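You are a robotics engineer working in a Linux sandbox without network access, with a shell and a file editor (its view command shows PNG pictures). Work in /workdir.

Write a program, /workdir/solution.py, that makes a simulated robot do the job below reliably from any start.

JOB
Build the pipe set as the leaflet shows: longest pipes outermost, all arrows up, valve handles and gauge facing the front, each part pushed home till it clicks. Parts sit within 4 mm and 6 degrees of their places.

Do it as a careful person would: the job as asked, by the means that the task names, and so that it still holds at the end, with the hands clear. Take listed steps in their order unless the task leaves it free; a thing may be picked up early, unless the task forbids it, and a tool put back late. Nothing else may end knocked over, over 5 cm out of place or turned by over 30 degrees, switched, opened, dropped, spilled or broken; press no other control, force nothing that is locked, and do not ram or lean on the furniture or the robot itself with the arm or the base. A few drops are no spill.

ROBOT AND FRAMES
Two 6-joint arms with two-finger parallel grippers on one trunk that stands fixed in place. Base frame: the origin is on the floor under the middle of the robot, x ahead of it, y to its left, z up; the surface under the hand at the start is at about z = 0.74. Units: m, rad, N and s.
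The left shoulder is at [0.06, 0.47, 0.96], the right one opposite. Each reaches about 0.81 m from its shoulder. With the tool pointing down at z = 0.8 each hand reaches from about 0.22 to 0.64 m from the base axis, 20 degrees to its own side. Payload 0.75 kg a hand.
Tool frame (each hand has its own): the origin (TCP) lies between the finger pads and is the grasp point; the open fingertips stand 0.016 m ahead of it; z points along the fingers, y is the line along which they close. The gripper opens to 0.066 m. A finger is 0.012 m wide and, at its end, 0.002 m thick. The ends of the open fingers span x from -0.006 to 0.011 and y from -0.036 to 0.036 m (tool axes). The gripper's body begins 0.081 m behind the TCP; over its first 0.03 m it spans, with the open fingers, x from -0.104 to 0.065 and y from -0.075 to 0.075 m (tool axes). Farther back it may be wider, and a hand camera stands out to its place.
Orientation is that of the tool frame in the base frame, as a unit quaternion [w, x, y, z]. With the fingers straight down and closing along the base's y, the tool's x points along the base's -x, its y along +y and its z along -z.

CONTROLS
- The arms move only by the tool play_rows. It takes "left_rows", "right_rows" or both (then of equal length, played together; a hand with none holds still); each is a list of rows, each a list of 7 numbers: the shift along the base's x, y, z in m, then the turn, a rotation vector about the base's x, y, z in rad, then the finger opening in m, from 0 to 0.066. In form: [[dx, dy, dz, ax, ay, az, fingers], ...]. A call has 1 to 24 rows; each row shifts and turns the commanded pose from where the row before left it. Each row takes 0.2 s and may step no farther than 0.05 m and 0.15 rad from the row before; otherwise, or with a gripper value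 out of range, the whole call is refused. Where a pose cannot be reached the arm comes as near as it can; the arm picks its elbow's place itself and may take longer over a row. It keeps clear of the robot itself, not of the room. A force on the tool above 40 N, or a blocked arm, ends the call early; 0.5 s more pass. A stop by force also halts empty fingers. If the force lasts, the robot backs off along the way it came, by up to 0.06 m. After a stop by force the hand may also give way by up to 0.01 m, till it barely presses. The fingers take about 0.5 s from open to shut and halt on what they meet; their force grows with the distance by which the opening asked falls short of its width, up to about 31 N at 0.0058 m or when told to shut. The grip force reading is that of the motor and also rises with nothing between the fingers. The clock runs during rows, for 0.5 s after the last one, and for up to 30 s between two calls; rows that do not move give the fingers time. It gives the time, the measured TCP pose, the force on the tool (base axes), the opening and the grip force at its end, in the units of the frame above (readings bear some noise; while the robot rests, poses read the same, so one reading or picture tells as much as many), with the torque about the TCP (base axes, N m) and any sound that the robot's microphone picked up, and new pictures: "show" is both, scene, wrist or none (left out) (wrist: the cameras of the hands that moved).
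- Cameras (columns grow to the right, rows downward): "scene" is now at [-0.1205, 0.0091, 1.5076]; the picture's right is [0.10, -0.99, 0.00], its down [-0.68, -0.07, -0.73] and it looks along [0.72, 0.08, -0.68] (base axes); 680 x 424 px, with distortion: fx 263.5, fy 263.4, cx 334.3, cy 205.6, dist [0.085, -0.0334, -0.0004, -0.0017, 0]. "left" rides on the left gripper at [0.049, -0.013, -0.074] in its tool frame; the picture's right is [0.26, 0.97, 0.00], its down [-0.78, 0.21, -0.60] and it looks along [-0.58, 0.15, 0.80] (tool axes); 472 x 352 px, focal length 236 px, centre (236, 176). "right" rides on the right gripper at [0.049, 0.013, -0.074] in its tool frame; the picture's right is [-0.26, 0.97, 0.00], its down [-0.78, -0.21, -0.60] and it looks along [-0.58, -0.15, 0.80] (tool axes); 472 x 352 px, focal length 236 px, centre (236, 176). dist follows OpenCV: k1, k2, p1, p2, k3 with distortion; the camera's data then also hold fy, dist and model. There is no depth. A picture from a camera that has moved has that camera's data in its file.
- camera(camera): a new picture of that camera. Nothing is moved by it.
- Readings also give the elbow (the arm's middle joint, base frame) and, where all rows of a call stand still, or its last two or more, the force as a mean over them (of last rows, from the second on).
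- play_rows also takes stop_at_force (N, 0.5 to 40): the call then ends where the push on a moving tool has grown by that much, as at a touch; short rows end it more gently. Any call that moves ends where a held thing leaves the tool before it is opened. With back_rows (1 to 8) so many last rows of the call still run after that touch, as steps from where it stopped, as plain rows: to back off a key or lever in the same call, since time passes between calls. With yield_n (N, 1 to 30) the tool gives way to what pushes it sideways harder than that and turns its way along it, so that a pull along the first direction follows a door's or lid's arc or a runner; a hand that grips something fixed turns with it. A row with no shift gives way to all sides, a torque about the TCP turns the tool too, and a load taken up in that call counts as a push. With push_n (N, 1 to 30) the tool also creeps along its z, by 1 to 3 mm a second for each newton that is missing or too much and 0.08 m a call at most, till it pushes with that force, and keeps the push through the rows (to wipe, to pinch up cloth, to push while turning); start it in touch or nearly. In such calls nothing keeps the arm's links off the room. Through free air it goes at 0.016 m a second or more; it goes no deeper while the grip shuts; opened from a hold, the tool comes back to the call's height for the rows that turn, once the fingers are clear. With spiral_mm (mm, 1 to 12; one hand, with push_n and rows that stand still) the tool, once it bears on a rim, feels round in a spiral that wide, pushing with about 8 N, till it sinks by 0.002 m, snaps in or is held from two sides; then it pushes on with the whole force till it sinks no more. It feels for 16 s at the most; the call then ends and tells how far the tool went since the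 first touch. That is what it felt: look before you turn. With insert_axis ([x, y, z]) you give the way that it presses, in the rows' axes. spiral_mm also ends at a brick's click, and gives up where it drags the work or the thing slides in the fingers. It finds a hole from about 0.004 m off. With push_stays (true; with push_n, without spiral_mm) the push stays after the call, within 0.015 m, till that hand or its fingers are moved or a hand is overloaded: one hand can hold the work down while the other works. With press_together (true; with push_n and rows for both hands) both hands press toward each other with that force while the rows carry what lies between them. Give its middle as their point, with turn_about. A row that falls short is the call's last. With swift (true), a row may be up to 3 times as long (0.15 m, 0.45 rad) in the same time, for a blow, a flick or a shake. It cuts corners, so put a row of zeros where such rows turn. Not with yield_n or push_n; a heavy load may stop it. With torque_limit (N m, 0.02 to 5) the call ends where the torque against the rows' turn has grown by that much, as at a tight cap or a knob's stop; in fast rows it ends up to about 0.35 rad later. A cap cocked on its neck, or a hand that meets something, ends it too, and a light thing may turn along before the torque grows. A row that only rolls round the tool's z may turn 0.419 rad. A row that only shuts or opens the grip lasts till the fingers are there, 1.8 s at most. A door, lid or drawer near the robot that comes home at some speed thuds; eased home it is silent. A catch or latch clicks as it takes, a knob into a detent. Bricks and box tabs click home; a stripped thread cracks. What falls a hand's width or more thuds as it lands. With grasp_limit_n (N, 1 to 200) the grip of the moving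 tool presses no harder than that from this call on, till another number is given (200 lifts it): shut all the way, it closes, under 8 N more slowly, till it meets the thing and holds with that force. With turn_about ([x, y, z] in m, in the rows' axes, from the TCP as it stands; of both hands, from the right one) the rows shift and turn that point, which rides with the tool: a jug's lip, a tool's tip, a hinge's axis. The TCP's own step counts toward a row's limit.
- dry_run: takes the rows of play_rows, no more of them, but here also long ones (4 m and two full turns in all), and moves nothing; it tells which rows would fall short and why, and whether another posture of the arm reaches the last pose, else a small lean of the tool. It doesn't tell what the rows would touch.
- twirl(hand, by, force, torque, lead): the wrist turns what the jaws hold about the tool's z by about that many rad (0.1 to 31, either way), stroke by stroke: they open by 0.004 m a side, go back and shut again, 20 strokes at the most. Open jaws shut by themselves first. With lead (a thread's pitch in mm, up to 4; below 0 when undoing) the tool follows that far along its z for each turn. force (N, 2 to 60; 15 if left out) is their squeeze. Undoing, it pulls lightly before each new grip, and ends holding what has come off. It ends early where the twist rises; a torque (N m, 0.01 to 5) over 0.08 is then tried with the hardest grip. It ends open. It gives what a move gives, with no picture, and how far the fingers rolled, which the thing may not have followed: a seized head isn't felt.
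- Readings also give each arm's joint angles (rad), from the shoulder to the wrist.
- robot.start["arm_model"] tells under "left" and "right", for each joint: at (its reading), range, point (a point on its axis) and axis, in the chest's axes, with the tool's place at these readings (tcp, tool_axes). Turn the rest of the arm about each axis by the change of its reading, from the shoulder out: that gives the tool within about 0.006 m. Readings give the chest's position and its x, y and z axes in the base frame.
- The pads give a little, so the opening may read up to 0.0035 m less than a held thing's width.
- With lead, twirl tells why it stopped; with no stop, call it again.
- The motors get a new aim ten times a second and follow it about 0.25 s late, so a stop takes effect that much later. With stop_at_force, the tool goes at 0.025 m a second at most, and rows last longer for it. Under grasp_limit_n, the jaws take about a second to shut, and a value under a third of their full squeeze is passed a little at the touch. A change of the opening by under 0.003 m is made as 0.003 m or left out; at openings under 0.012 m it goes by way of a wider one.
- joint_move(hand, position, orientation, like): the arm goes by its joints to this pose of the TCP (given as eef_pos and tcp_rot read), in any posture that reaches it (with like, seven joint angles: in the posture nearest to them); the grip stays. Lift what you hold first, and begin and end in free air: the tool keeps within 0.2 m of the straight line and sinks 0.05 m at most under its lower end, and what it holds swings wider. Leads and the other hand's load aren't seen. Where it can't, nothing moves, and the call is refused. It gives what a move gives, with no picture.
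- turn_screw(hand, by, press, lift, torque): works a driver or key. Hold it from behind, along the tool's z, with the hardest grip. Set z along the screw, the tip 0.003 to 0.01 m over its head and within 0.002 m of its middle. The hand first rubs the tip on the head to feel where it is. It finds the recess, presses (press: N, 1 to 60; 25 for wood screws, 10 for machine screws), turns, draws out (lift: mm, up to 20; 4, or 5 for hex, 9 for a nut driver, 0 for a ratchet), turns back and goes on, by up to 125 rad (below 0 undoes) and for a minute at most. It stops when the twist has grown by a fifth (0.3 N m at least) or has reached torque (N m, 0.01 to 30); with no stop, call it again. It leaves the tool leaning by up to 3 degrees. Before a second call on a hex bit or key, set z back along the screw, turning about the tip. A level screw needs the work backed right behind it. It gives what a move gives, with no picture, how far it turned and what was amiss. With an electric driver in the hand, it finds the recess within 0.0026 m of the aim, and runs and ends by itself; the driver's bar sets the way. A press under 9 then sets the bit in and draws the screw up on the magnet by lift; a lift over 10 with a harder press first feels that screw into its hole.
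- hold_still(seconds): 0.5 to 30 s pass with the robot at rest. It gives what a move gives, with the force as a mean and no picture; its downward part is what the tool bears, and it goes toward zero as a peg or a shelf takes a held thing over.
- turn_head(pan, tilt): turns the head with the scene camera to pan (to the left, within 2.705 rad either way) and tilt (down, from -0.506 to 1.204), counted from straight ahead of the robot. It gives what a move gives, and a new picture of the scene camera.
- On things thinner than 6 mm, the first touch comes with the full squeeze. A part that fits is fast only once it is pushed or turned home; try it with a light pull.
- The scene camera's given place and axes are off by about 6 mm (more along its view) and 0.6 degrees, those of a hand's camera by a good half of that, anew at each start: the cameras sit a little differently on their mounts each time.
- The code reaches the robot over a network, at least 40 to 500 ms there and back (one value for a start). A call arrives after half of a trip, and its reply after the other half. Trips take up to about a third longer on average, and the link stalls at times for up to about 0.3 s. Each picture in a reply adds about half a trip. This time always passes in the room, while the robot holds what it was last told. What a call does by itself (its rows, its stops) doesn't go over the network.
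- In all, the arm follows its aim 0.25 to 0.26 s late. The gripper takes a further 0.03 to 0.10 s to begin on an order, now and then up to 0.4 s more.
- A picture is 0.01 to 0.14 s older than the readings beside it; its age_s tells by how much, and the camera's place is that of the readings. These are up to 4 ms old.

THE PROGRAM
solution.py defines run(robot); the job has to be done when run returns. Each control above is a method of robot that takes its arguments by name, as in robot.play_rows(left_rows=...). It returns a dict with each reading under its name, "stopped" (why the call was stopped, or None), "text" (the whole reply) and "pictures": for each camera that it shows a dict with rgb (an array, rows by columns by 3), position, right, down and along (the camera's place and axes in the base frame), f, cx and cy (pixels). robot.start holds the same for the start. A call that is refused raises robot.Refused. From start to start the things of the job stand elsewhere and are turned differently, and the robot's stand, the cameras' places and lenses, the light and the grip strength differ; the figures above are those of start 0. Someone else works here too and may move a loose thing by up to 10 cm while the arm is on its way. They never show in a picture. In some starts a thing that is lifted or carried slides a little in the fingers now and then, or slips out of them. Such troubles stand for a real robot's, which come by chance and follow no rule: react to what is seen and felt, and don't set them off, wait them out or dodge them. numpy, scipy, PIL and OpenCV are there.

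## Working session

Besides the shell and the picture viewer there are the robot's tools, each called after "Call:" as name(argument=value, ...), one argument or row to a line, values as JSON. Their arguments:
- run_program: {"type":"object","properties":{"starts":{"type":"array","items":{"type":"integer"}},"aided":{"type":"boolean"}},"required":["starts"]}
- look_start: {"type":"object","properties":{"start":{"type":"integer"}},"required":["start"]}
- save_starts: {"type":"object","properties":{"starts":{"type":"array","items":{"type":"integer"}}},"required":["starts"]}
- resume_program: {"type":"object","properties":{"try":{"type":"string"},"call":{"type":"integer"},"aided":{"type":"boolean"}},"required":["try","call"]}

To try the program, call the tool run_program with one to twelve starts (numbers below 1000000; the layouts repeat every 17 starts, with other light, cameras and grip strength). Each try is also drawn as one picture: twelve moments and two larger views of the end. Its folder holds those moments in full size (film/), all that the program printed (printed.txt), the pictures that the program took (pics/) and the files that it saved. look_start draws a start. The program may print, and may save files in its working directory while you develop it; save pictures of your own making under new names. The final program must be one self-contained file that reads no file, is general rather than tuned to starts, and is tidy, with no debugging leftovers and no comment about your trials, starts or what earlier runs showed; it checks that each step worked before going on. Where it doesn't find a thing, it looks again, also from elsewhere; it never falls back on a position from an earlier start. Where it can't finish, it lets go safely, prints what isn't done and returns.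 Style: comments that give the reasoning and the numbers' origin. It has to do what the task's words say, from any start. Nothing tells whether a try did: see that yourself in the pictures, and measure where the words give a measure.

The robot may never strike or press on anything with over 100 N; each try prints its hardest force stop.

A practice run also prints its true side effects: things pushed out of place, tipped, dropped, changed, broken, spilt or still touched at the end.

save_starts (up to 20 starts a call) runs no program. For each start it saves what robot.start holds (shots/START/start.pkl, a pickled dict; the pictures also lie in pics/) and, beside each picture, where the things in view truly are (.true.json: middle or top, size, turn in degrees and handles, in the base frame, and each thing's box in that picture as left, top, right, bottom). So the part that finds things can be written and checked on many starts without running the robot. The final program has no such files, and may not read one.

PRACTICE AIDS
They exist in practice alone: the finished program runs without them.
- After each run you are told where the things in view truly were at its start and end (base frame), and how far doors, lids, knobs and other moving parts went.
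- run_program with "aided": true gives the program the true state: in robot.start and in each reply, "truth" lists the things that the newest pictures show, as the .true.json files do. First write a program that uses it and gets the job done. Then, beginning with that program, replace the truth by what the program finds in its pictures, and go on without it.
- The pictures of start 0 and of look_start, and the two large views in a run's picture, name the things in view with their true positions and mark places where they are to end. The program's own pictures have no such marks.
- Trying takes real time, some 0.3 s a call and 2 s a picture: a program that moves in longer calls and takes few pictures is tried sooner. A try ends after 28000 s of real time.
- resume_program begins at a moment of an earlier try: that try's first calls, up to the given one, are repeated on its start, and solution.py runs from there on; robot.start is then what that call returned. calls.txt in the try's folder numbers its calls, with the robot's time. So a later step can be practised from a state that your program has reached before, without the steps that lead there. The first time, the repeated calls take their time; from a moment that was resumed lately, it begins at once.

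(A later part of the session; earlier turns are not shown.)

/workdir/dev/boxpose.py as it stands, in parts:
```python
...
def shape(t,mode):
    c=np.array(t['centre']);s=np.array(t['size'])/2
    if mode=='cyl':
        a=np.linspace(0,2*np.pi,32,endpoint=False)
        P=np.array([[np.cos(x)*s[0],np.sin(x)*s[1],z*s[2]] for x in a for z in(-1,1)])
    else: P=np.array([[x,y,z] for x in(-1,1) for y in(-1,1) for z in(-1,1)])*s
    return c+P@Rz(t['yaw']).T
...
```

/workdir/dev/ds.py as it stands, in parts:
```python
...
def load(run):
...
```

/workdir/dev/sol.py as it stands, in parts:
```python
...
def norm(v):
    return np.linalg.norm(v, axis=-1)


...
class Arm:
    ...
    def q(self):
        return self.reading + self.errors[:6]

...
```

Call:
run_program(
  starts=[204,205,206,207,208,209,210,211,212,213,214,215],
)

```text
start 204: the program ran to its end; ended at 1518 s after 598 calls; force stops 0; side effects: none; picture: runs/031_start204/film.png
truly, at the start (base frame, m): riser board middle [0.509, 0.032, 0.777], turned -94.0 degrees; red taped copper pipe middle [0.473, 0.438, 0.792], turned -109.0 degrees; blue taped copper pipe middle [0.441, 0.343, 0.786], turned -109.0 degrees; long copper pipe middle [0.55, 0.465, 0.804], turned -109.0 degrees; long plastic pipe middle [0.534, 0.417, 0.804], turned -109.0 degrees; red collet cover middle [0.368, 0.263, 0.747], turned 143.0 degrees; red collet cover middle [0.368, -0.039, 0.747], turned -54.0 degrees; blue collet cover middle [0.348, 0.456, 0.747], turned 124.0 degrees; blue collet cover middle [0.316, -0.276, 0.747], turned 38.0 degrees; red service valve middle [0.51, -0.298, 0.79], turned -82.0 degrees; blue service valve middle [0.53, -0.432, 0.79], turned -82.0 degrees;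 check valve middle [0.523, -0.385, 0.767], turned 76.0 degrees; push-on gauge middle [0.619, -0.429, 0.803], turned -82.0 degrees; red taped plastic pipe middle [0.518, 0.37, 0.786], turned -109.0 degrees; blue taped plastic pipe middle [0.489, 0.485, 0.792], turned -109.0 degrees; grey blanking plug middle [0.379, 0.029, 0.749], turned 173.0 degrees
truly, at the end (base frame, m): riser board middle [0.509, 0.034, 0.777], turned -94.0 degrees; red taped copper pipe middle [0.517, 0.078, 0.835], turned 100.0 degrees; blue taped copper pipe middle [0.511, -0.012, 0.829], turned 145.0 degrees; long copper pipe middle [0.523, 0.168, 0.847], turned -92.0 degrees; long plastic pipe middle [0.505, -0.101, 0.847], turned 160.0 degrees; red collet cover middle [0.523, 0.168, 0.817], turned 9.0 degrees; red collet cover middle [0.517, 0.078, 0.817], turned 50.0 degrees; blue collet cover middle [0.511, -0.012, 0.817], turned -157.0 degrees; blue collet cover middle [0.505, -0.101, 0.817], turned 79.0 degrees; red service valve middle [0.512, 0.078, 0.893], turned -92.0 degrees; blue service valve middle [0.506, -0.011, 0.881], turned -93.0 degrees; check valve middle [0.523, 0.168, 0.92], turned -61.0 degrees; push-on gauge middle [0.505, -0.101, 0.93], turned -92.0 degrees; red taped plastic pipe middle [0.517, 0.078, 0.945], turned 121.0 degrees; blue taped plastic pipe middle [0.51, -0.012, 0.939], turned 162.0 degrees; grey blanking plug middle [0.523, 0.168, 0.958], turned 76.0 degrees
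Looking again: the collet cover on the blue taped copper pipe is not where it was.
16 of 16 parts have clicked home.

start 205: the program ran to its end; ended at 1883 s after 716 calls; force stops 0; side effects: none; picture: runs/031_start205/film.png
truly, at the start (base frame, m): riser board middle [0.397, 0.035, 0.777], turned -91.0 degrees; red taped copper pipe middle [0.23, 0.384, 0.792], turned -88.0 degrees; blue taped copper pipe middle [0.233, 0.284, 0.786], turned -88.0 degrees; long copper pipe middle [0.293, 0.436, 0.804], turned -88.0 degrees; long plastic pipe middle [0.294, 0.386, 0.804], turned -88.0 degrees; red collet cover middle [0.293, 0.15, 0.747], turned -35.0 degrees; red collet cover middle [0.523, -0.175, 0.747], turned 43.0 degrees; blue collet cover middle [0.385, 0.367, 0.747], turned 31.0 degrees; blue collet cover middle [0.278, 0.001, 0.747], turned 64.0 degrees; red service valve middle [0.274, -0.243, 0.759], turned 66.0 degrees; blue service valve middle [0.216, -0.456, 0.759], turned -145.0 degrees; check valve middle [0.257, -0.352, 0.793], turned -96.0 degrees; push-on gauge middle [0.332, -0.439, 0.803], turned -96.0 degrees; red taped plastic pipe middle [0.296, 0.336, 0.786], turned -88.0 degrees; blue taped plastic pipe middle [0.229, 0.434, 0.792], turned -88.0 degrees; grey blanking plug middle [0.366, 0.292, 0.749], turned 76.0 degrees
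truly, at the end (base frame, m): riser board middle [0.396, 0.035, 0.777], turned -91.0 degrees; red taped copper pipe middle [0.402, 0.08, 0.835], turned 91.0 degrees; blue taped copper pipe middle [0.4, -0.01, 0.829], turned 44.0 degrees; long copper pipe middle [0.403, 0.17, 0.847], turned 45.0 degrees; long plastic pipe middle [0.399, -0.1, 0.847], turned -51.0 degrees; red collet cover middle [0.403, 0.17, 0.817], turned 139.0 degrees; red collet cover middle [0.402, 0.08, 0.817], turned 77.0 degrees; blue collet cover middle [0.4, -0.01, 0.817], turned 126.0 degrees; blue collet cover middle [0.399, -0.1, 0.817], turned 60.0 degrees; red service valve middle [0.397, 0.08, 0.893], turned -91.0 degrees; blue service valve middle [0.396, -0.01, 0.881], turned -91.0 degrees; check valve middle [0.403, 0.17, 0.92], turned -143.0 degrees; push-on gauge middle [0.399, -0.1, 0.93], turned -89.0 degrees; red taped plastic pipe middle [0.402, 0.08, 0.945], turned 119.0 degrees; blue taped plastic pipe middle [0.4, -0.01, 0.939], turned 21.0 degrees; grey blanking plug middle [0.403, 0.17, 0.958], turned 92.0 degrees
Looking again: the collet cover on the red taped copper pipe is not where it was.
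Looking again: the blue service valve lies another way than planned.
Looking again: the blue service valve is held another way than planned.
Looking again: the blue service valve is not where it was.
16 of 16 parts have clicked home.

start 206: the program ran to its end; ended at 1648 s after 632 calls; force stops 0; side effects: none; picture: runs/031_start206/film.png
truly, at the start (base frame, m): riser board middle [0.452, 0.029, 0.777], turned -95.0 degrees; red taped copper pipe middle [0.34, 0.393, 0.792], turned -98.0 degrees; blue taped copper pipe middle [0.326, 0.294, 0.786], turned -98.0 degrees; long copper pipe middle [0.411, 0.434, 0.804], turned -98.0 degrees; long plastic pipe middle [0.404, 0.384, 0.804], turned -98.0 degrees; red collet cover middle [0.563, 0.054, 0.747], turned -47.0 degrees; red collet cover middle [0.276, -0.121, 0.747], turned 24.0 degrees; blue collet cover middle [0.343, -0.156, 0.747], turned 17.0 degrees; blue collet cover middle [0.308, -0.277, 0.747], turned 141.0 degrees; red service valve middle [0.397, -0.261, 0.79], turned -93.0 degrees; blue service valve middle [0.391, -0.397, 0.79], turned -93.0 degrees; check valve middle [0.399, -0.329, 0.793], turned -93.0 degrees; push-on gauge middle [0.479, -0.411, 0.803], turned -93.0 degrees; red taped plastic pipe middle [0.397, 0.335, 0.786], turned -98.0 degrees; blue taped plastic pipe middle [0.347, 0.443, 0.792], turned -98.0 degrees; grey blanking plug middle [0.56, 0.288, 0.749], turned -60.0 degrees
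truly, at the end (base frame, m): riser board middle [0.455, 0.031, 0.777], turned -95.0 degrees; red taped copper pipe middle [0.464, 0.075, 0.835], turned 107.0 degrees; blue taped copper pipe middle [0.456, -0.014, 0.829], turned -153.0 degrees; long copper pipe middle [0.472, 0.165, 0.847], turned -114.0 degrees; long plastic pipe middle [0.448, -0.104, 0.847], turned -22.0 degrees; red collet cover middle [0.472, 0.165, 0.817], turned 5.0 degrees; red collet cover middle [0.464, 0.075, 0.817], turned -83.0 degrees; blue collet cover middle [0.448, -0.104, 0.817], turned 140.0 degrees; blue collet cover middle [0.456, -0.014, 0.817], turned -172.0 degrees; red service valve middle [0.459, 0.076, 0.893], turned -95.0 degrees; blue service valve middle [0.451, -0.014, 0.881], turned -94.0 degrees; check valve middle [0.472, 0.165, 0.92], turned 22.0 degrees; push-on gauge middle [0.448, -0.104, 0.93], turned -93.0 degrees; red taped plastic pipe middle [0.464, 0.075, 0.945], turned -149.0 degrees; blue taped plastic pipe middle [0.456, -0.014, 0.939], turned 147.0 degrees; grey blanking plug middle [0.472, 0.165, 0.958], turned 125.0 degrees
Looking again: the collet cover on the red taped copper pipe is not where it was.
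16 of 16 parts have clicked home.

start 207: the program ran to its end; ended at 1728 s after 691 calls; force stops 0; side effects: none; picture: runs/031_start207/film.png
truly, at the start (base frame, m): riser board middle [0.495, 0.02, 0.777], turned -90.0 degrees; red taped copper pipe middle [0.404, 0.411, 0.792], turned -61.0 degrees; blue taped copper pipe middle [0.452, 0.323, 0.786], turned -61.0 degrees; long copper pipe middle [0.435, 0.486, 0.804], turned -61.0 degrees; long plastic pipe middle [0.46, 0.442, 0.804], turned -61.0 degrees; red collet cover middle [0.368, 0.069, 0.747], turned -46.0 degrees; red collet cover middle [0.322, -0.154, 0.747], turned -156.0 degrees; blue collet cover middle [0.617, 0.068, 0.747], turned 164.0 degrees; blue collet cover middle [0.365, 0.127, 0.747], turned 34.0 degrees; red service valve middle [0.401, -0.171, 0.754], turned 86.0 degrees; blue service valve middle [0.364, -0.455, 0.759], turned -113.0 degrees; check valve middle [0.365, -0.337, 0.793], turned -79.0 degrees; push-on gauge middle [0.462, -0.398, 0.803], turned -79.0 degrees; red taped plastic pipe middle [0.484, 0.398, 0.786], turned -61.0 degrees; blue taped plastic pipe middle [0.379, 0.455, 0.792], turned -61.0 degrees; grey blanking plug middle [0.413, 0.191, 0.749], turned -68.0 degrees
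truly, at the end (base frame, m): riser board middle [0.495, 0.02, 0.777], turned -90.0 degrees; red taped copper pipe middle [0.499, 0.065, 0.835], turned -130.0 degrees; blue taped copper pipe middle [0.5, -0.025, 0.829], turned -174.0 degrees; long copper pipe middle [0.499, 0.155, 0.847], turned -38.0 degrees; long plastic pipe middle [0.5, -0.115, 0.847], turned -3.0 degrees; red collet cover middle [0.499, 0.155, 0.817], turned -33.0 degrees; red collet cover middle [0.499, 0.065, 0.817], turned -91.0 degrees; blue collet cover middle [0.5, -0.115, 0.817], turned 101.0 degrees; blue collet cover middle [0.5, -0.025, 0.817], turned 6.0 degrees; red service valve middle [0.495, 0.065, 0.893], turned -90.0 degrees; blue service valve middle [0.495, -0.025, 0.881], turned -89.0 degrees; check valve middle [0.499, 0.155, 0.92], turned 14.0 degrees; push-on gauge middle [0.5, -0.115, 0.93], turned -88.0 degrees; red taped plastic pipe middle [0.499, 0.065, 0.945], turned -42.0 degrees; blue taped plastic pipe middle [0.5, -0.025, 0.939], turned 165.0 degrees; grey blanking plug middle [0.499, 0.155, 0.958], turned 91.0 degrees
Looking again: the part has slipped out.
16 of 16 parts have clicked home.

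start 208: the program ran to its end; ended at 1477 s after 599 calls; force stops 0; side effects: none; picture: runs/031_start208/film.png
truly, at the start (base frame, m): riser board middle [0.555, 0.0, 0.777], turned 93.0 degrees; red taped copper pipe middle [0.348, 0.237, 0.792], turned -70.0 degrees; blue taped copper pipe middle [0.383, 0.143, 0.786], turned -70.0 degrees; long copper pipe middle [0.391, 0.306, 0.804], turned -70.0 degrees; long plastic pipe middle [0.408, 0.259, 0.804], turned -70.0 degrees; red collet cover middle [0.334, 0.025, 0.747], turned -102.0 degrees; red collet cover middle [0.297, -0.311, 0.747], turned -11.0 degrees; blue collet cover middle [0.366, -0.073, 0.747], turned -20.0 degrees; blue collet cover middle [0.29, -0.055, 0.747], turned 91.0 degrees; red service valve middle [0.403, -0.224, 0.754], turned 84.0 degrees; blue service valve middle [0.389, -0.413, 0.79], turned -91.0 degrees; check valve middle [0.377, -0.358, 0.765], turned 83.0 degrees; push-on gauge middle [0.478, -0.425, 0.803], turned -91.0 degrees; red taped plastic pipe middle [0.426, 0.212, 0.786], turned -70.0 degrees; blue taped plastic pipe middle [0.331, 0.284, 0.792], turned -70.0 degrees; grey blanking plug middle [0.459, 0.451, 0.749], turned 19.0 degrees
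truly, at the end (base frame, m): riser board middle [0.559, 0.002, 0.777], turned 93.0 degrees; red taped copper pipe middle [0.557, -0.043, 0.835], turned -156.0 degrees; blue taped copper pipe middle [0.551, 0.046, 0.829], turned -121.0 degrees; long copper pipe middle [0.562, -0.133, 0.847], turned -72.0 degrees; long plastic pipe middle [0.546, 0.136, 0.847], turned -53.0 degrees; red collet cover middle [0.562, -0.133, 0.817], turned -125.0 degrees; red collet cover middle [0.557, -0.043, 0.817], turned 71.0 degrees; blue collet cover middle [0.546, 0.136, 0.817], turned 1.0 degrees; blue collet cover middle [0.551, 0.046, 0.817], turned -158.0 degrees; red service valve middle [0.561, -0.043, 0.893], turned 95.0 degrees; blue service valve middle [0.556, 0.047, 0.881], turned 93.0 degrees; check valve middle [0.562, -0.133, 0.92], turned -93.0 degrees; push-on gauge middle [0.546, 0.136, 0.93], turned 93.0 degrees; red taped plastic pipe middle [0.557, -0.043, 0.945], turned -129.0 degrees; blue taped plastic pipe middle [0.551, 0.046, 0.939], turned 10.0 degrees; grey blanking plug middle [0.562, -0.133, 0.958], turned 144.0 degrees
16 of 16 parts have clicked home.

start 209: the program ran to its end; ended at 1506 s after 592 calls; force stops 0; side effects: none; picture: runs/031_start209/film.png
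truly, at the start (base frame, m): riser board middle [0.526, -0.019, 0.777], turned -83.0 degrees; red taped copper pipe middle [0.506, 0.389, 0.792], turned -112.0 degrees; blue taped copper pipe middle [0.469, 0.297, 0.786], turned -112.0 degrees; long copper pipe middle [0.585, 0.412, 0.804], turned -112.0 degrees; long plastic pipe middle [0.566, 0.365, 0.804], turned -112.0 degrees; red collet cover middle [0.396, -0.084, 0.747], turned 157.0 degrees; red collet cover middle [0.323, -0.263, 0.747], turned 65.0 degrees; blue collet cover middle [0.326, -0.106, 0.747], turned 7.0 degrees; blue collet cover middle [0.275, -0.065, 0.747], turned -136.0 degrees; red service valve middle [0.418, -0.287, 0.759], turned 163.0 degrees; blue service valve middle [0.417, -0.439, 0.79], turned -102.0 degrees; check valve middle [0.436, -0.374, 0.793], turned -102.0 degrees; push-on gauge middle [0.501, -0.468, 0.803], turned -102.0 degrees; red taped plastic pipe middle [0.547, 0.319, 0.786], turned -112.0 degrees; blue taped plastic pipe middle [0.525, 0.436, 0.792], turned -112.0 degrees; grey blanking plug middle [0.307, 0.05, 0.749], turned 3.0 degrees
truly, at the end (base frame, m): riser board middle [0.523, -0.017, 0.777], turned -83.0 degrees; red taped copper pipe middle [0.523, 0.029, 0.835], turned 130.0 degrees; long copper pipe middle [0.512, 0.118, 0.847], turned -95.0 degrees; long plastic pipe middle [0.545, -0.15, 0.847], turned -179.0 degrees; red collet cover middle [0.512, 0.118, 0.817], turned -170.0 degrees; red collet cover middle [0.523, 0.029, 0.817], turned 124.0 degrees; blue collet cover middle [0.545, -0.15, 0.817], turned -37.0 degrees; blue collet cover middle [0.534, -0.061, 0.817], turned 101.0 degrees; red service valve middle [0.518, 0.028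, 0.893], turned -83.0 degrees; blue service valve middle [0.529, -0.061, 0.881], turned -84.0 degrees; check valve middle [0.512, 0.118, 0.92], turned 0.0 degrees; push-on gauge middle [0.545, -0.15, 0.93], turned -82.0 degrees; red taped plastic pipe middle [0.523, 0.029, 0.945], turned 162.0 degrees; blue taped plastic pipe middle [0.534, -0.061, 0.939], turned 169.0 degrees; grey blanking plug middle [0.512, 0.118, 0.958], turned 93.0 degrees; test link middle [0.528, -0.016, 0.986], turned -83.0 degrees
16 of 16 parts have clicked home.

start 210: the program ran to its end; ended at 1524 s after 649 calls; force stops 0; side effects: none; picture: runs/031_start210/film.png
truly, at the start (base frame, m): riser board middle [0.475, -0.014, 0.777], turned -90.0 degrees; red taped copper pipe middle [0.26, 0.34, 0.792], turned -108.0 degrees; blue taped copper pipe middle [0.229, 0.245, 0.786], turned -108.0 degrees; long copper pipe middle [0.337, 0.368, 0.804], turned -108.0 degrees; long plastic pipe middle [0.321, 0.321, 0.804], turned -108.0 degrees; red collet cover middle [0.276, -0.006, 0.747], turned -80.0 degrees; red collet cover middle [0.22, -0.327, 0.747], turned -41.0 degrees; blue collet cover middle [0.324, -0.067, 0.747], turned 28.0 degrees; blue collet cover middle [0.334, -0.194, 0.747], turned 86.0 degrees; red service valve middle [0.374, -0.292, 0.759], turned 23.0 degrees; blue service valve middle [0.354, -0.475, 0.79], turned -98.0 degrees; check valve middle [0.368, -0.408, 0.793], turned -98.0 degrees; push-on gauge middle [0.44, -0.497, 0.803], turned -98.0 degrees; red taped plastic pipe middle [0.306, 0.273, 0.786], turned -108.0 degrees; blue taped plastic pipe middle [0.276, 0.388, 0.792], turned -108.0 degrees; grey blanking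 plug middle [0.257, 0.078, 0.749], turned 129.0 degrees
truly, at the end (base frame, m): riser board middle [0.474, -0.013, 0.777], turned -90.0 degrees; red taped copper pipe middle [0.478, 0.032, 0.835], turned 102.0 degrees; blue taped copper pipe middle [0.479, -0.058, 0.829], turned -48.0 degrees; long copper pipe middle [0.478, 0.122, 0.847], turned -9.0 degrees; long plastic pipe middle [0.48, -0.148, 0.847], turned -31.0 degrees; red collet cover middle [0.478, 0.122, 0.817], turned -53.0 degrees; red collet cover middle [0.478, 0.032, 0.817], turned -139.0 degrees; blue collet cover middle [0.479, -0.058, 0.817], turned -90.0 degrees; blue collet cover middle [0.48, -0.148, 0.817], turned -143.0 degrees; red service valve middle [0.474, 0.032, 0.893], turned -89.0 degrees; blue service valve middle [0.474, -0.058, 0.881], turned -88.0 degrees; check valve middle [0.478, 0.122, 0.92], turned -1.0 degrees; push-on gauge middle [0.48, -0.148, 0.93], turned -88.0 degrees; red taped plastic pipe middle [0.479, 0.032, 0.945], turned -53.0 degrees; blue taped plastic pipe middle [0.479, -0.058, 0.939], turned 22.0 degrees; grey blanking plug middle [0.478, 0.122, 0.958], turned 65.0 degrees
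Looking again: the collet cover on the red taped copper pipe is not where it was.
Looking again: the collet cover on the red taped copper pipe caught on the rim.
16 of 16 parts have clicked home.

start 211: the program ran to its end; ended at 1422 s after 583 calls; force stops 0; side effects: none; picture: runs/031_start211/film.png
truly, at the start (base frame, m): riser board middle [0.532, 0.012, 0.777], turned -88.0 degrees; red taped copper pipe middle [0.448, 0.389, 0.792], turned -88.0 degrees; blue taped copper pipe middle [0.451, 0.289, 0.786], turned -88.0 degrees; long copper pipe middle [0.511, 0.44, 0.804], turned -88.0 degrees; long plastic pipe middle [0.512, 0.39, 0.804], turned -88.0 degrees; red collet cover middle [0.289, 0.29, 0.747], turned -168.0 degrees; red collet cover middle [0.421, -0.084, 0.747], turned 13.0 degrees; blue collet cover middle [0.418, 0.081, 0.747], turned -64.0 degrees; blue collet cover middle [0.339, -0.038, 0.747], turned 50.0 degrees; red service valve middle [0.395, -0.139, 0.754], turned 79.0 degrees; blue service valve middle [0.43, -0.419, 0.79], turned -110.0 degrees; check valve middle [0.457, -0.356, 0.793], turned -110.0 degrees; push-on gauge middle [0.51, -0.458, 0.803], turned -110.0 degrees; red taped plastic pipe middle [0.513, 0.34, 0.786], turned -88.0 degrees; blue taped plastic pipe middle [0.447, 0.439, 0.792], turned -88.0 degrees; grey blanking plug middle [0.57, 0.413, 0.749], turned -84.0 degrees
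truly, at the end (base frame, m): riser board middle [0.53, 0.014, 0.777], turned -88.0 degrees; red taped copper pipe middle [0.533, 0.059, 0.835], turned 131.0 degrees; blue taped copper pipe middle [0.537, -0.031, 0.829], turned -151.0 degrees; long copper pipe middle [0.53, 0.149, 0.847], turned 6.0 degrees; long plastic pipe middle [0.54, -0.121, 0.847], turned -25.0 degrees; red collet cover middle [0.533, 0.059, 0.817], turned -46.0 degrees; red collet cover middle [0.53, 0.149, 0.817], turned -46.0 degrees; blue collet cover middle [0.537, -0.031, 0.817], turned 13.0 degrees; blue collet cover middle [0.54, -0.121, 0.817], turned -103.0 degrees; red service valve middle [0.529, 0.059, 0.893], turned -88.0 degrees; blue service valve middle [0.532, -0.031, 0.881], turned -89.0 degrees; check valve middle [0.53, 0.149, 0.92], turned -12.0 degrees; push-on gauge middle [0.54, -0.121, 0.93], turned -86.0 degrees; red taped plastic pipe middle [0.533, 0.059, 0.945], turned 175.0 degrees; blue taped plastic pipe middle [0.537, -0.031, 0.939], turned 169.0 degrees; grey blanking plug middle [0.53, 0.149, 0.958], turned 118.0 degrees
16 of 16 parts have clicked home.

start 212: the program ran to its end; ended at 1638 s after 657 calls; force stops 0; side effects: none; picture: runs/031_start212/film.png
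truly, at the start (base frame, m): riser board middle [0.495, 0.02, 0.777], turned -90.0 degrees; red taped copper pipe middle [0.388, 0.386, 0.792], turned -78.0 degrees; blue taped copper pipe middle [0.409, 0.289, 0.786], turned -78.0 degrees; long copper pipe middle [0.44, 0.449, 0.804], turned -78.0 degrees; long plastic pipe middle [0.451, 0.4, 0.804], turned -78.0 degrees; red collet cover middle [0.579, 0.038, 0.747], turned 50.0 degrees; red collet cover middle [0.314, -0.155, 0.747], turned -19.0 degrees; blue collet cover middle [0.32, 0.201, 0.747], turned 116.0 degrees; blue collet cover middle [0.261, -0.037, 0.747], turned -12.0 degrees; red service valve middle [0.399, -0.176, 0.754], turned 84.0 degrees; blue service valve middle [0.456, -0.414, 0.79], turned -115.0 degrees; check valve middle [0.489, -0.354, 0.793], turned -115.0 degrees; push-on gauge middle [0.533, -0.46, 0.803], turned -115.0 degrees; red taped plastic pipe middle [0.461, 0.351, 0.786], turned -78.0 degrees; blue taped plastic pipe middle [0.378, 0.435, 0.792], turned -78.0 degrees; grey blanking plug middle [0.346, -0.02, 0.749], turned -114.0 degrees
truly, at the end (base frame, m): riser board middle [0.469, 0.031, 0.777], turned -88.0 degrees; red taped copper pipe middle [0.472, 0.076, 0.835], turned -143.0 degrees; blue taped copper pipe middle [0.475, -0.014, 0.829], turned -166.0 degrees; long copper pipe middle [0.469, 0.166, 0.847], turned -96.0 degrees; long plastic pipe middle [0.478, -0.104, 0.847], turned -31.0 degrees; red collet cover middle [0.469, 0.166, 0.817], turned 11.0 degrees; red collet cover middle [0.472, 0.076, 0.817], turned 90.0 degrees; blue collet cover middle [0.475, -0.014, 0.817], turned 73.0 degrees; blue collet cover middle [0.478, -0.104, 0.817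], turned -33.0 degrees; red service valve middle [0.468, 0.076, 0.893], turned -87.0 degrees; blue service valve middle [0.471, -0.014, 0.881], turned -88.0 degrees; check valve middle [0.469, 0.166, 0.92], turned -13.0 degrees; push-on gauge middle [0.478, -0.104, 0.93], turned -87.0 degrees; red taped plastic pipe middle [0.472, 0.076, 0.945], turned -153.0 degrees; blue taped plastic pipe middle [0.475, -0.014, 0.939], turned 154.0 degrees; grey blanking plug middle [0.469, 0.166, 0.958], turned 98.0 degrees
Looking again: the collet cover on the red taped copper pipe is not where it was.
16 of 16 parts have clicked home.

start 213: the program ran to its end; ended at 1692 s after 639 calls; force stops 0; side effects: none; picture: runs/031_start213/film.png
truly, at the start (base frame, m): riser board middle [0.548, -0.051, 0.777], turned 4.0 degrees; red taped copper pipe middle [0.436, 0.422, 0.792], turned -71.0 degrees; blue taped copper pipe middle [0.47, 0.328, 0.786], turned -71.0 degrees; long copper pipe middle [0.48, 0.491, 0.804], turned -71.0 degrees; long plastic pipe middle [0.497, 0.443, 0.804], turned -71.0 degrees; red collet cover middle [0.45, 0.102, 0.747], turned 56.0 degrees; red collet cover middle [0.524, -0.174, 0.747], turned -37.0 degrees; blue collet cover middle [0.329, 0.375, 0.747], turned -145.0 degrees; blue collet cover middle [0.541, 0.076, 0.747], turned 173.0 degrees; red service valve middle [0.322, -0.181, 0.754], turned 46.0 degrees; blue service valve middle [0.289, -0.38, 0.79], turned -100.0 degrees; check valve middle [0.306, -0.314, 0.793], turned -100.0 degrees; push-on gauge middle [0.351, -0.4, 0.767], turned -40.0 degrees; red taped plastic pipe middle [0.513, 0.396, 0.786], turned -71.0 degrees; blue taped plastic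 pipe middle [0.42, 0.469, 0.792], turned -71.0 degrees; grey blanking plug middle [0.34, 0.291, 0.749], turned 106.0 degrees
truly, at the end (base frame, m): riser board middle [0.449, -0.045, 0.777], turned -2.0 degrees; red taped copper pipe middle [0.404, -0.038, 0.835], turned -171.0 degrees; blue taped copper pipe middle [0.494, -0.042, 0.829], turned 166.0 degrees; long copper pipe middle [0.314, -0.035, 0.847], turned 15.0 degrees; long plastic pipe middle [0.584, -0.045, 0.847], turned 169.0 degrees; red collet cover middle [0.314, -0.035, 0.817], turned -58.0 degrees; red collet cover middle [0.404, -0.038, 0.817], turned 105.0 degrees; blue collet cover middle [0.494, -0.042, 0.817], turned -74.0 degrees; blue collet cover middle [0.584, -0.045, 0.817], turned 158.0 degrees; red service valve middle [0.404, -0.043, 0.893], turned -2.0 degrees; blue service valve middle [0.494, -0.046, 0.881], turned -1.0 degrees; check valve middle [0.314, -0.035, 0.92], turned -93.0 degrees; push-on gauge middle [0.584, -0.045, 0.93], turned -3.0 degrees; red taped plastic pipe middle [0.404, -0.038, 0.945], turned 156.0 degrees; blue taped plastic pipe middle [0.494, -0.042, 0.939], turned 141.0 degrees; grey blanking plug middle [0.314, -0.035, 0.958], turned 71.0 degrees
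Looking again: the collet cover on the red taped copper pipe is not where it was.
16 of 16 parts have clicked home.

start 214: the program ran to its end; ended at 1731 s after 688 calls; force stops 0; side effects: none; picture: runs/031_start214/film.png
truly, at the start (base frame, m): riser board middle [0.477, 0.001, 0.777], turned -86.0 degrees; red taped copper pipe middle [0.416, 0.354, 0.792], turned -89.0 degrees; blue taped copper pipe middle [0.417, 0.254, 0.786], turned -89.0 degrees; long copper pipe middle [0.479, 0.405, 0.804], turned -89.0 degrees; long plastic pipe middle [0.48, 0.355, 0.804], turned -89.0 degrees; red collet cover middle [0.354, 0.228, 0.747], turned 85.0 degrees; red collet cover middle [0.6, -0.037, 0.747], turned 60.0 degrees; blue collet cover middle [0.314, -0.039, 0.747], turned -154.0 degrees; blue collet cover middle [0.327, 0.062, 0.747], turned 44.0 degrees; red service valve middle [0.472, -0.271, 0.79], turned -99.0 degrees; blue service valve middle [0.451, -0.405, 0.79], turned -99.0 degrees; check valve middle [0.371, -0.248, 0.755], turned 133.0 degrees; push-on gauge middle [0.537, -0.429, 0.803], turned -99.0 degrees; red taped plastic pipe middle [0.48, 0.305, 0.786], turned -89.0 degrees; blue taped plastic pipe middle [0.415, 0.404, 0.792], turned -89.0 degrees; grey blanking plug middle [0.577, 0.331, 0.749], turned -129.0 degrees
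truly, at the end (base frame, m): riser board middle [0.463, 0.004, 0.777], turned -85.0 degrees; red taped copper pipe middle [0.464, 0.049, 0.835], turned 107.0 degrees; blue taped copper pipe middle [0.472, -0.041, 0.829], turned 165.0 degrees; long copper pipe middle [0.457, 0.139, 0.847], turned -96.0 degrees; long plastic pipe middle [0.479, -0.13, 0.847], turned -17.0 degrees; red collet cover middle [0.457, 0.139, 0.817], turned 55.0 degrees; red collet cover middle [0.464, 0.049, 0.817], turned 20.0 degrees; blue collet cover middle [0.479, -0.13, 0.817], turned 81.0 degrees; blue collet cover middle [0.472, -0.041, 0.817], turned -68.0 degrees; red service valve middle [0.46, 0.049, 0.893], turned -86.0 degrees; blue service valve middle [0.467, -0.041, 0.881], turned -84.0 degrees; check valve middle [0.457, 0.139, 0.92], turned -110.0 degrees; push-on gauge middle [0.479, -0.13, 0.93], turned -84.0 degrees; red taped plastic pipe middle [0.464, 0.049, 0.945], turned -71.0 degrees; blue taped plastic pipe middle [0.471, -0.041, 0.939], turned 141.0 degrees; grey blanking plug middle [0.457, 0.139, 0.958], turned 76.0 degrees
Looking again: the part has slipped out.
16 of 16 parts have clicked home.

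start 215: the program ran to its end; ended at 1492 s after 612 calls; force stops 0; side effects: none; picture: runs/031_start215/film.png
truly, at the start (base frame, m): riser board middle [0.503, 0.028, 0.777], turned -88.0 degrees; red taped copper pipe middle [0.346, 0.405, 0.792], turned -123.0 degrees; blue taped copper pipe middle [0.291, 0.322, 0.786], turned -123.0 degrees; long copper pipe middle [0.427, 0.412, 0.804], turned -123.0 degrees; long plastic pipe middle [0.399, 0.37, 0.804], turned -123.0 degrees; red collet cover middle [0.356, -0.068, 0.747], turned 9.0 degrees; red collet cover middle [0.268, -0.133, 0.747], turned 57.0 degrees; blue collet cover middle [0.575, 0.279, 0.747], turned 67.0 degrees; blue collet cover middle [0.366, 0.161, 0.747], turned -95.0 degrees; red service valve middle [0.407, -0.287, 0.79], turned -120.0 degrees; blue service valve middle [0.306, -0.404, 0.76], turned 166.0 degrees; check valve middle [0.368, -0.326, 0.765], turned -114.0 degrees; push-on gauge middle [0.382, -0.429, 0.767], turned 170.0 degrees; red taped plastic pipe middle [0.372, 0.328, 0.786], turned -123.0 degrees; blue taped plastic pipe middle [0.373, 0.447, 0.792], turned -123.0 degrees; grey blanking plug middle [0.302, 0.091, 0.749], turned -150.0 degrees
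truly, at the end (base frame, m): riser board middle [0.5, 0.029, 0.777], turned -88.0 degrees; red taped copper pipe middle [0.504, 0.074, 0.835], turned -44.0 degrees; blue taped copper pipe middle [0.507, -0.016, 0.829], turned -58.0 degrees; long copper pipe middle [0.502, 0.164, 0.847], turned -51.0 degrees; long plastic pipe middle [0.509, -0.106, 0.847], turned 132.0 degrees; red collet cover middle [0.502, 0.164, 0.817], turned 135.0 degrees; red collet cover middle [0.504, 0.074, 0.817], turned 152.0 degrees; blue collet cover middle [0.507, -0.016, 0.817], turned 134.0 degrees; blue collet cover middle [0.509, -0.106, 0.817], turned -154.0 degrees; red service valve middle [0.5, 0.074, 0.893], turned -89.0 degrees; blue service valve middle [0.502, -0.016, 0.881], turned -89.0 degrees; check valve middle [0.502, 0.164, 0.92], turned -174.0 degrees; push-on gauge middle [0.509, -0.106, 0.93], turned -89.0 degrees; red taped plastic pipe middle [0.504, 0.074, 0.945], turned 95.0 degrees; blue taped plastic pipe middle [0.507, -0.016, 0.939], turned 105.0 degrees; grey blanking plug middle [0.502, 0.164, 0.958], turned -154.0 degrees
16 of 16 parts have clicked home.
```

```bash
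cd /workdir/runs; ls 031_start204 031_start204/film; python3 -c "
import cv2
for n in ('031_start204/film.png',): print(cv2.imread(n).shape)
import glob
for f in sorted(glob.glob('031_start204/film/*')): print(f,cv2.imread(f).shape)
"; tail -5 031_start204/calls.txt; ls 031_start204/pics | tail -8
```

```text
031_start204:
calls.txt
film
film.png
pics
printed.txt
solution.py

031_start204/film:
00_0s.png
01_42s.png
02_115s.png
03_183s.png
04_257s.png
05_365s.png
06_501s.png
07_693s.png
08_904s.png
09_1117s.png
10_1306s.png
11_1518s.png
(1000, 1280, 3)
031_start204/film/00_0s.png (400, 640, 3)
031_start204/film/01_42s.png (400, 640, 3)
031_start204/film/02_115s.png (400, 640, 3)
031_start204/film/03_183s.png (400, 640, 3)
031_start204/film/04_257s.png (400, 640, 3)
031_start204/film/05_365s.png (400, 640, 3)
031_start204/film/06_501s.png (400, 640, 3)
031_start204/film/07_693s.png (400, 640, 3)
031_start204/film/08_904s.png (400, 640, 3)
031_start204/film/09_1117s.png (400, 640, 3)
031_start204/film/10_1306s.png (400, 640, 3)
031_start204/film/11_1518s.png (400, 640, 3)
594 1507.1 s play_rows
595 1508.1 s play_rows
596 1512.3 s play_rows
597 1513.7 s play_rows
598 1517.7 s play_rows
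644_left.json
644_left.png
644_right.json
644_right.png
653_left.json
653_left.png
653_right.json
653_right.png
```

View /workdir/runs/031_start207/film.png

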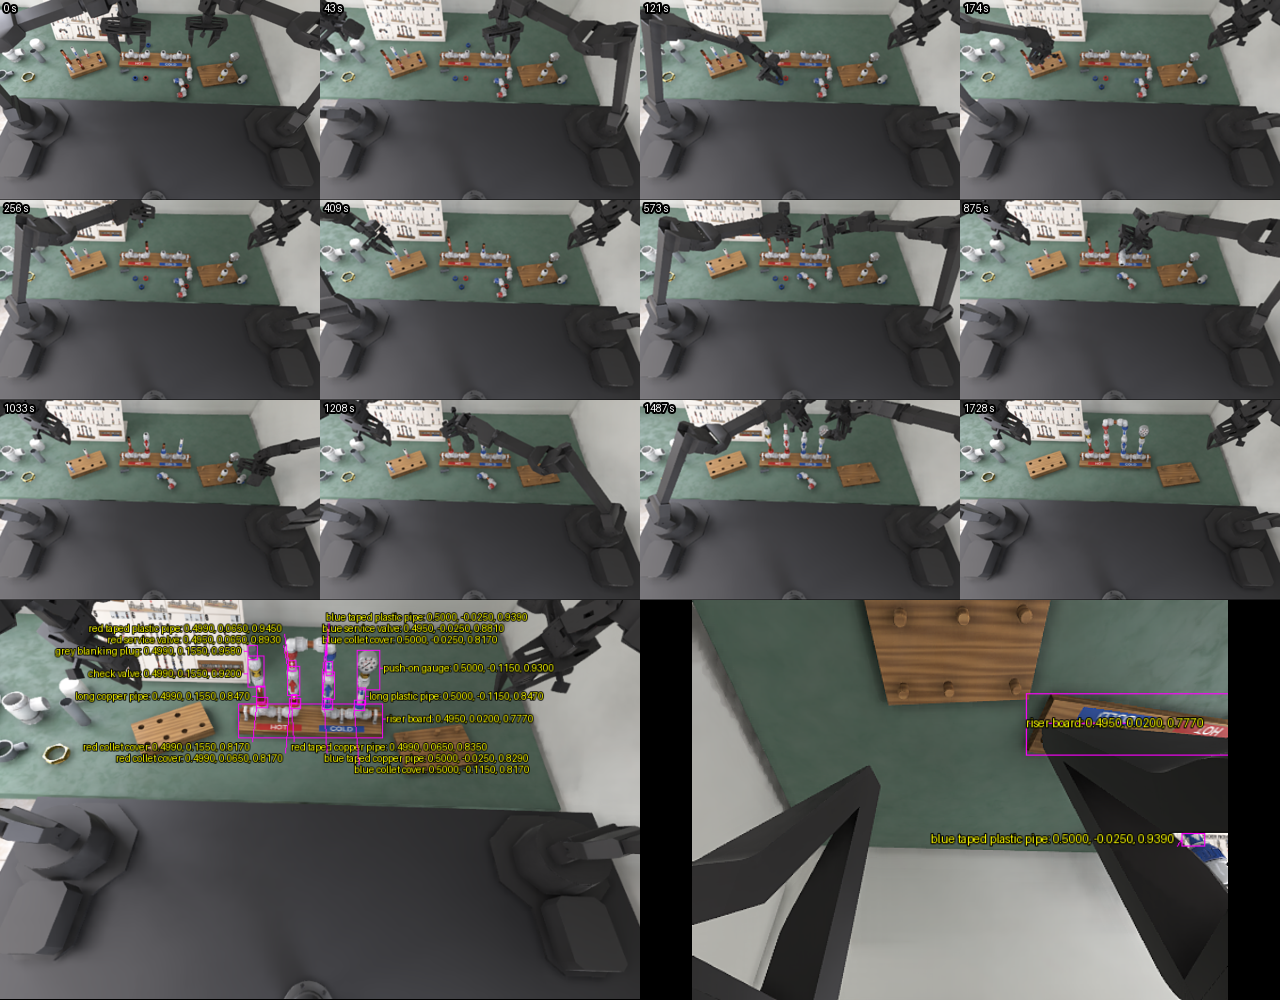

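```bash
cd /workdir/dev; cat /workdir/runs/031_start204/pics/653_left.json | head -c 600; cat > endpic.py <<'EOF'
"""endpic.py out runs...: the last hand pictures of each run, turned upright, and the last film frame"""
import sys,glob,json,cv2,numpy as np
rows=[]
for r in sys.argv[2:]:
    d='/workdir/runs/'+r;fs=sorted(glob.glob(d+'/pics/*_[lr]*.png'),key=lambda f:int(f.split('/')[-1].split('_')[0]))[-2:];ims=[]
    for f in fs:
        im=cv2.imread(f);j=json.load(open(f[:-3]+'json'));j=j.get('camera',j) if isinstance(j.get('camera'),dict) else j
        a=np.degrees(np.arctan2(j['right'][2],-j['down'][2]))
        M=cv2.getRotationMatrix2D((236,176),a,1.15);M[:,2]+=[250-236,220-176]
        ims.append(cv2.warpAffine(im,M,(500,440),flags=cv2.INTER_CUBIC))
    f=sorted(glob.glob(d+'/film/*'))[-1];im=cv2.imread(f)[0:200,190:420];ims.append(cv2.resize(im,(506,440),interpolation=cv2.INTER_CUBIC))
    row=np.hstack(ims);cv2.putText(row,r,(5,20),0,.7,(0,255,255),2);rows.append(row)
cv2.imwrite(sys.argv[1],np.vstack(rows))
EOF
python3 endpic.py /workdir/v/a.png 031_start20{4,5,6}; python3 endpic.py /workdir/v/b.png 031_start20{7,8,9};python3 endpic.py /workdir/v/c.png 031_start21{0,1,2};python3 endpic.py /workdir/v/d.png 031_start21{3,4,5}
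```

```text
{"position": [0.4906, 0.1728, 1.0513], "right": [0.942, 0.331, -0.0557], "down": [0.2015, -0.4249, 0.8826], "along": [0.2684, -0.8426, -0.4669], "f": 236.0, "cx": 236.0, "cy": 176.0, "age_s": 0.031}
```

View /workdir/v/a.png

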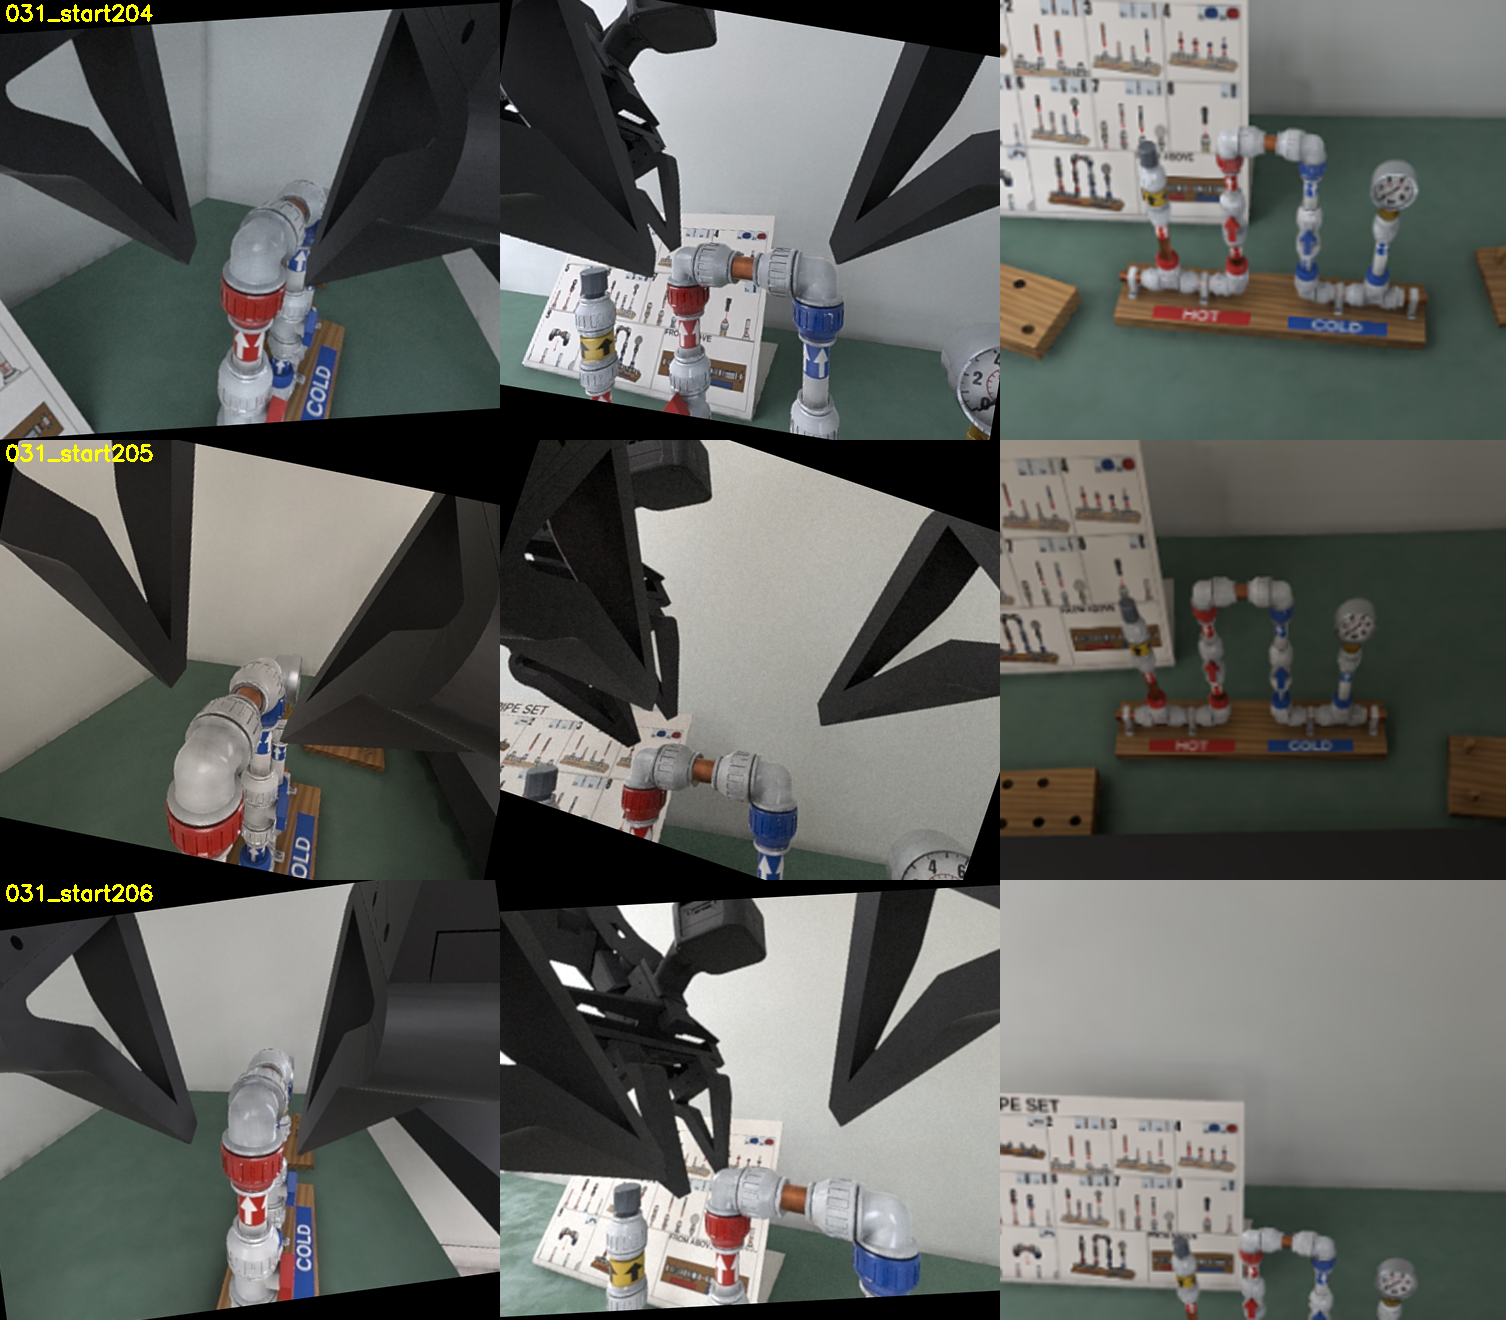

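```bash
cd /workdir/dev; cat > arrows.py <<'EOF'
"""arrows.py out run:x,y,turn ...: upright crops of every arrow band and of the link, from late hand pictures"""
import sys,glob,json,cv2,numpy as np
rows=[]
for a in sys.argv[2:]:
    r,b=a.split(':');bx,by,th=map(float,b.split(','));th=np.radians(th);ex=np.array([np.cos(th),np.sin(th),0]);ey=np.array([-ex[1],ex[0],0])
    fs=sorted(glob.glob('/workdir/runs/'+r+'/pics/*_[lr]*.png'),key=lambda f:int(f.split('/')[-1].split('_')[0]));J=[json.load(open(f[:-3]+'json')) for f in fs];crops=[]
    for x,z,since,half in ((-.045,.842,.3,.02),(.045,.831,.3,.02),(-.135,.866,.3,.02),(.135,.866,.3,.02),(-.135,.92,.85,.025),(-.045,.945,.94,.02),(.045,.946,.94,.02),(0,.97,1,.07)):
        P=np.array([bx,by,z])+x*ex+.005*ey;c=[]
        for f,j in list(zip(fs,J))[min(int(since*len(fs)),len(fs)-2):]:
            e=np.array(j['position']);R=np.array([j['right'],j['down'],j['along']]);v=P-e;D=np.linalg.norm(v);p=R@v
            if p[2]<.04: continue
            s=np.cross(v,[0,0,1]);s/=np.linalg.norm(s);w=half*(.75 if half<.05 else 1)
            C=np.array([P-w*s+[0,0,half],P+w*s+[0,0,half],P+w*s-[0,0,half],P-w*s-[0,0,half]]);q=(C-e)@R.T;u=q[:,:2]/q[:,2:]*236+[236,176]
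            if half<.05 and ((u<0).any() or (u>[472,352]).any()) or (q[:,2]<.02).any(): continue
            W=150 if half>.05 else 112
            M=cv2.getPerspectiveTransform(u.astype('f4'),np.array([[0,0],[W,0],[W,150],[0,150]],'f4'));im=cv2.warpPerspective(cv2.imread(f),M,(W,150),flags=cv2.INTER_CUBIC)
            m=im[45:105,W//4:3*W//4].astype(float);sat=(m.max(2)-m.min(2));g=m.min(2)
            col=((sat>40)&((m[...,1]<m.max(2)-5))).mean() if half<.05 else abs(v@ey)/D
            c.append((min(col,.4)*np.hypot(*v[:2])/D/max(D,.11)*(g.std()**.5 if half<.05 else 1),im))
        im=max(c,key=lambda t:t[0])[1] if c else np.zeros((150,112,3),'u1');crops.append(np.clip(im*(230/max(np.percentile(im,99),60)),0,255).astype('u1'))
    row=np.hstack(crops);row=np.pad(row,((0,2),(0,940-row.shape[1]),(0,0)));cv2.putText(row,r[-3:],(2,14),0,.5,(0,255,255),2);rows.append(row)
h=(len(rows)+1)//2;rows+=[0*rows[0]]*(2*h-len(rows))
cv2.imwrite(sys.argv[1],np.hstack([np.vstack(rows[:h]),np.vstack(rows[h:])]))
EOF
python3 arrows.py /workdir/v/a.png 031_start204:.509,.034,-94 031_start205:.396,.035,-91 031_start206:.455,.031,-95 031_start207:.495,.02,-90 031_start208:.559,.002,93 031_start209:.523,-.017,-83 031_start210:.474,-.013,-90 031_start211:.53,.014,-88 031_start212:.469,.031,-88 031_start213:.449,-.045,-2 031_start214:.463,.004,-85 031_start215:.5,.029,-88
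```

```text
(no output)
```

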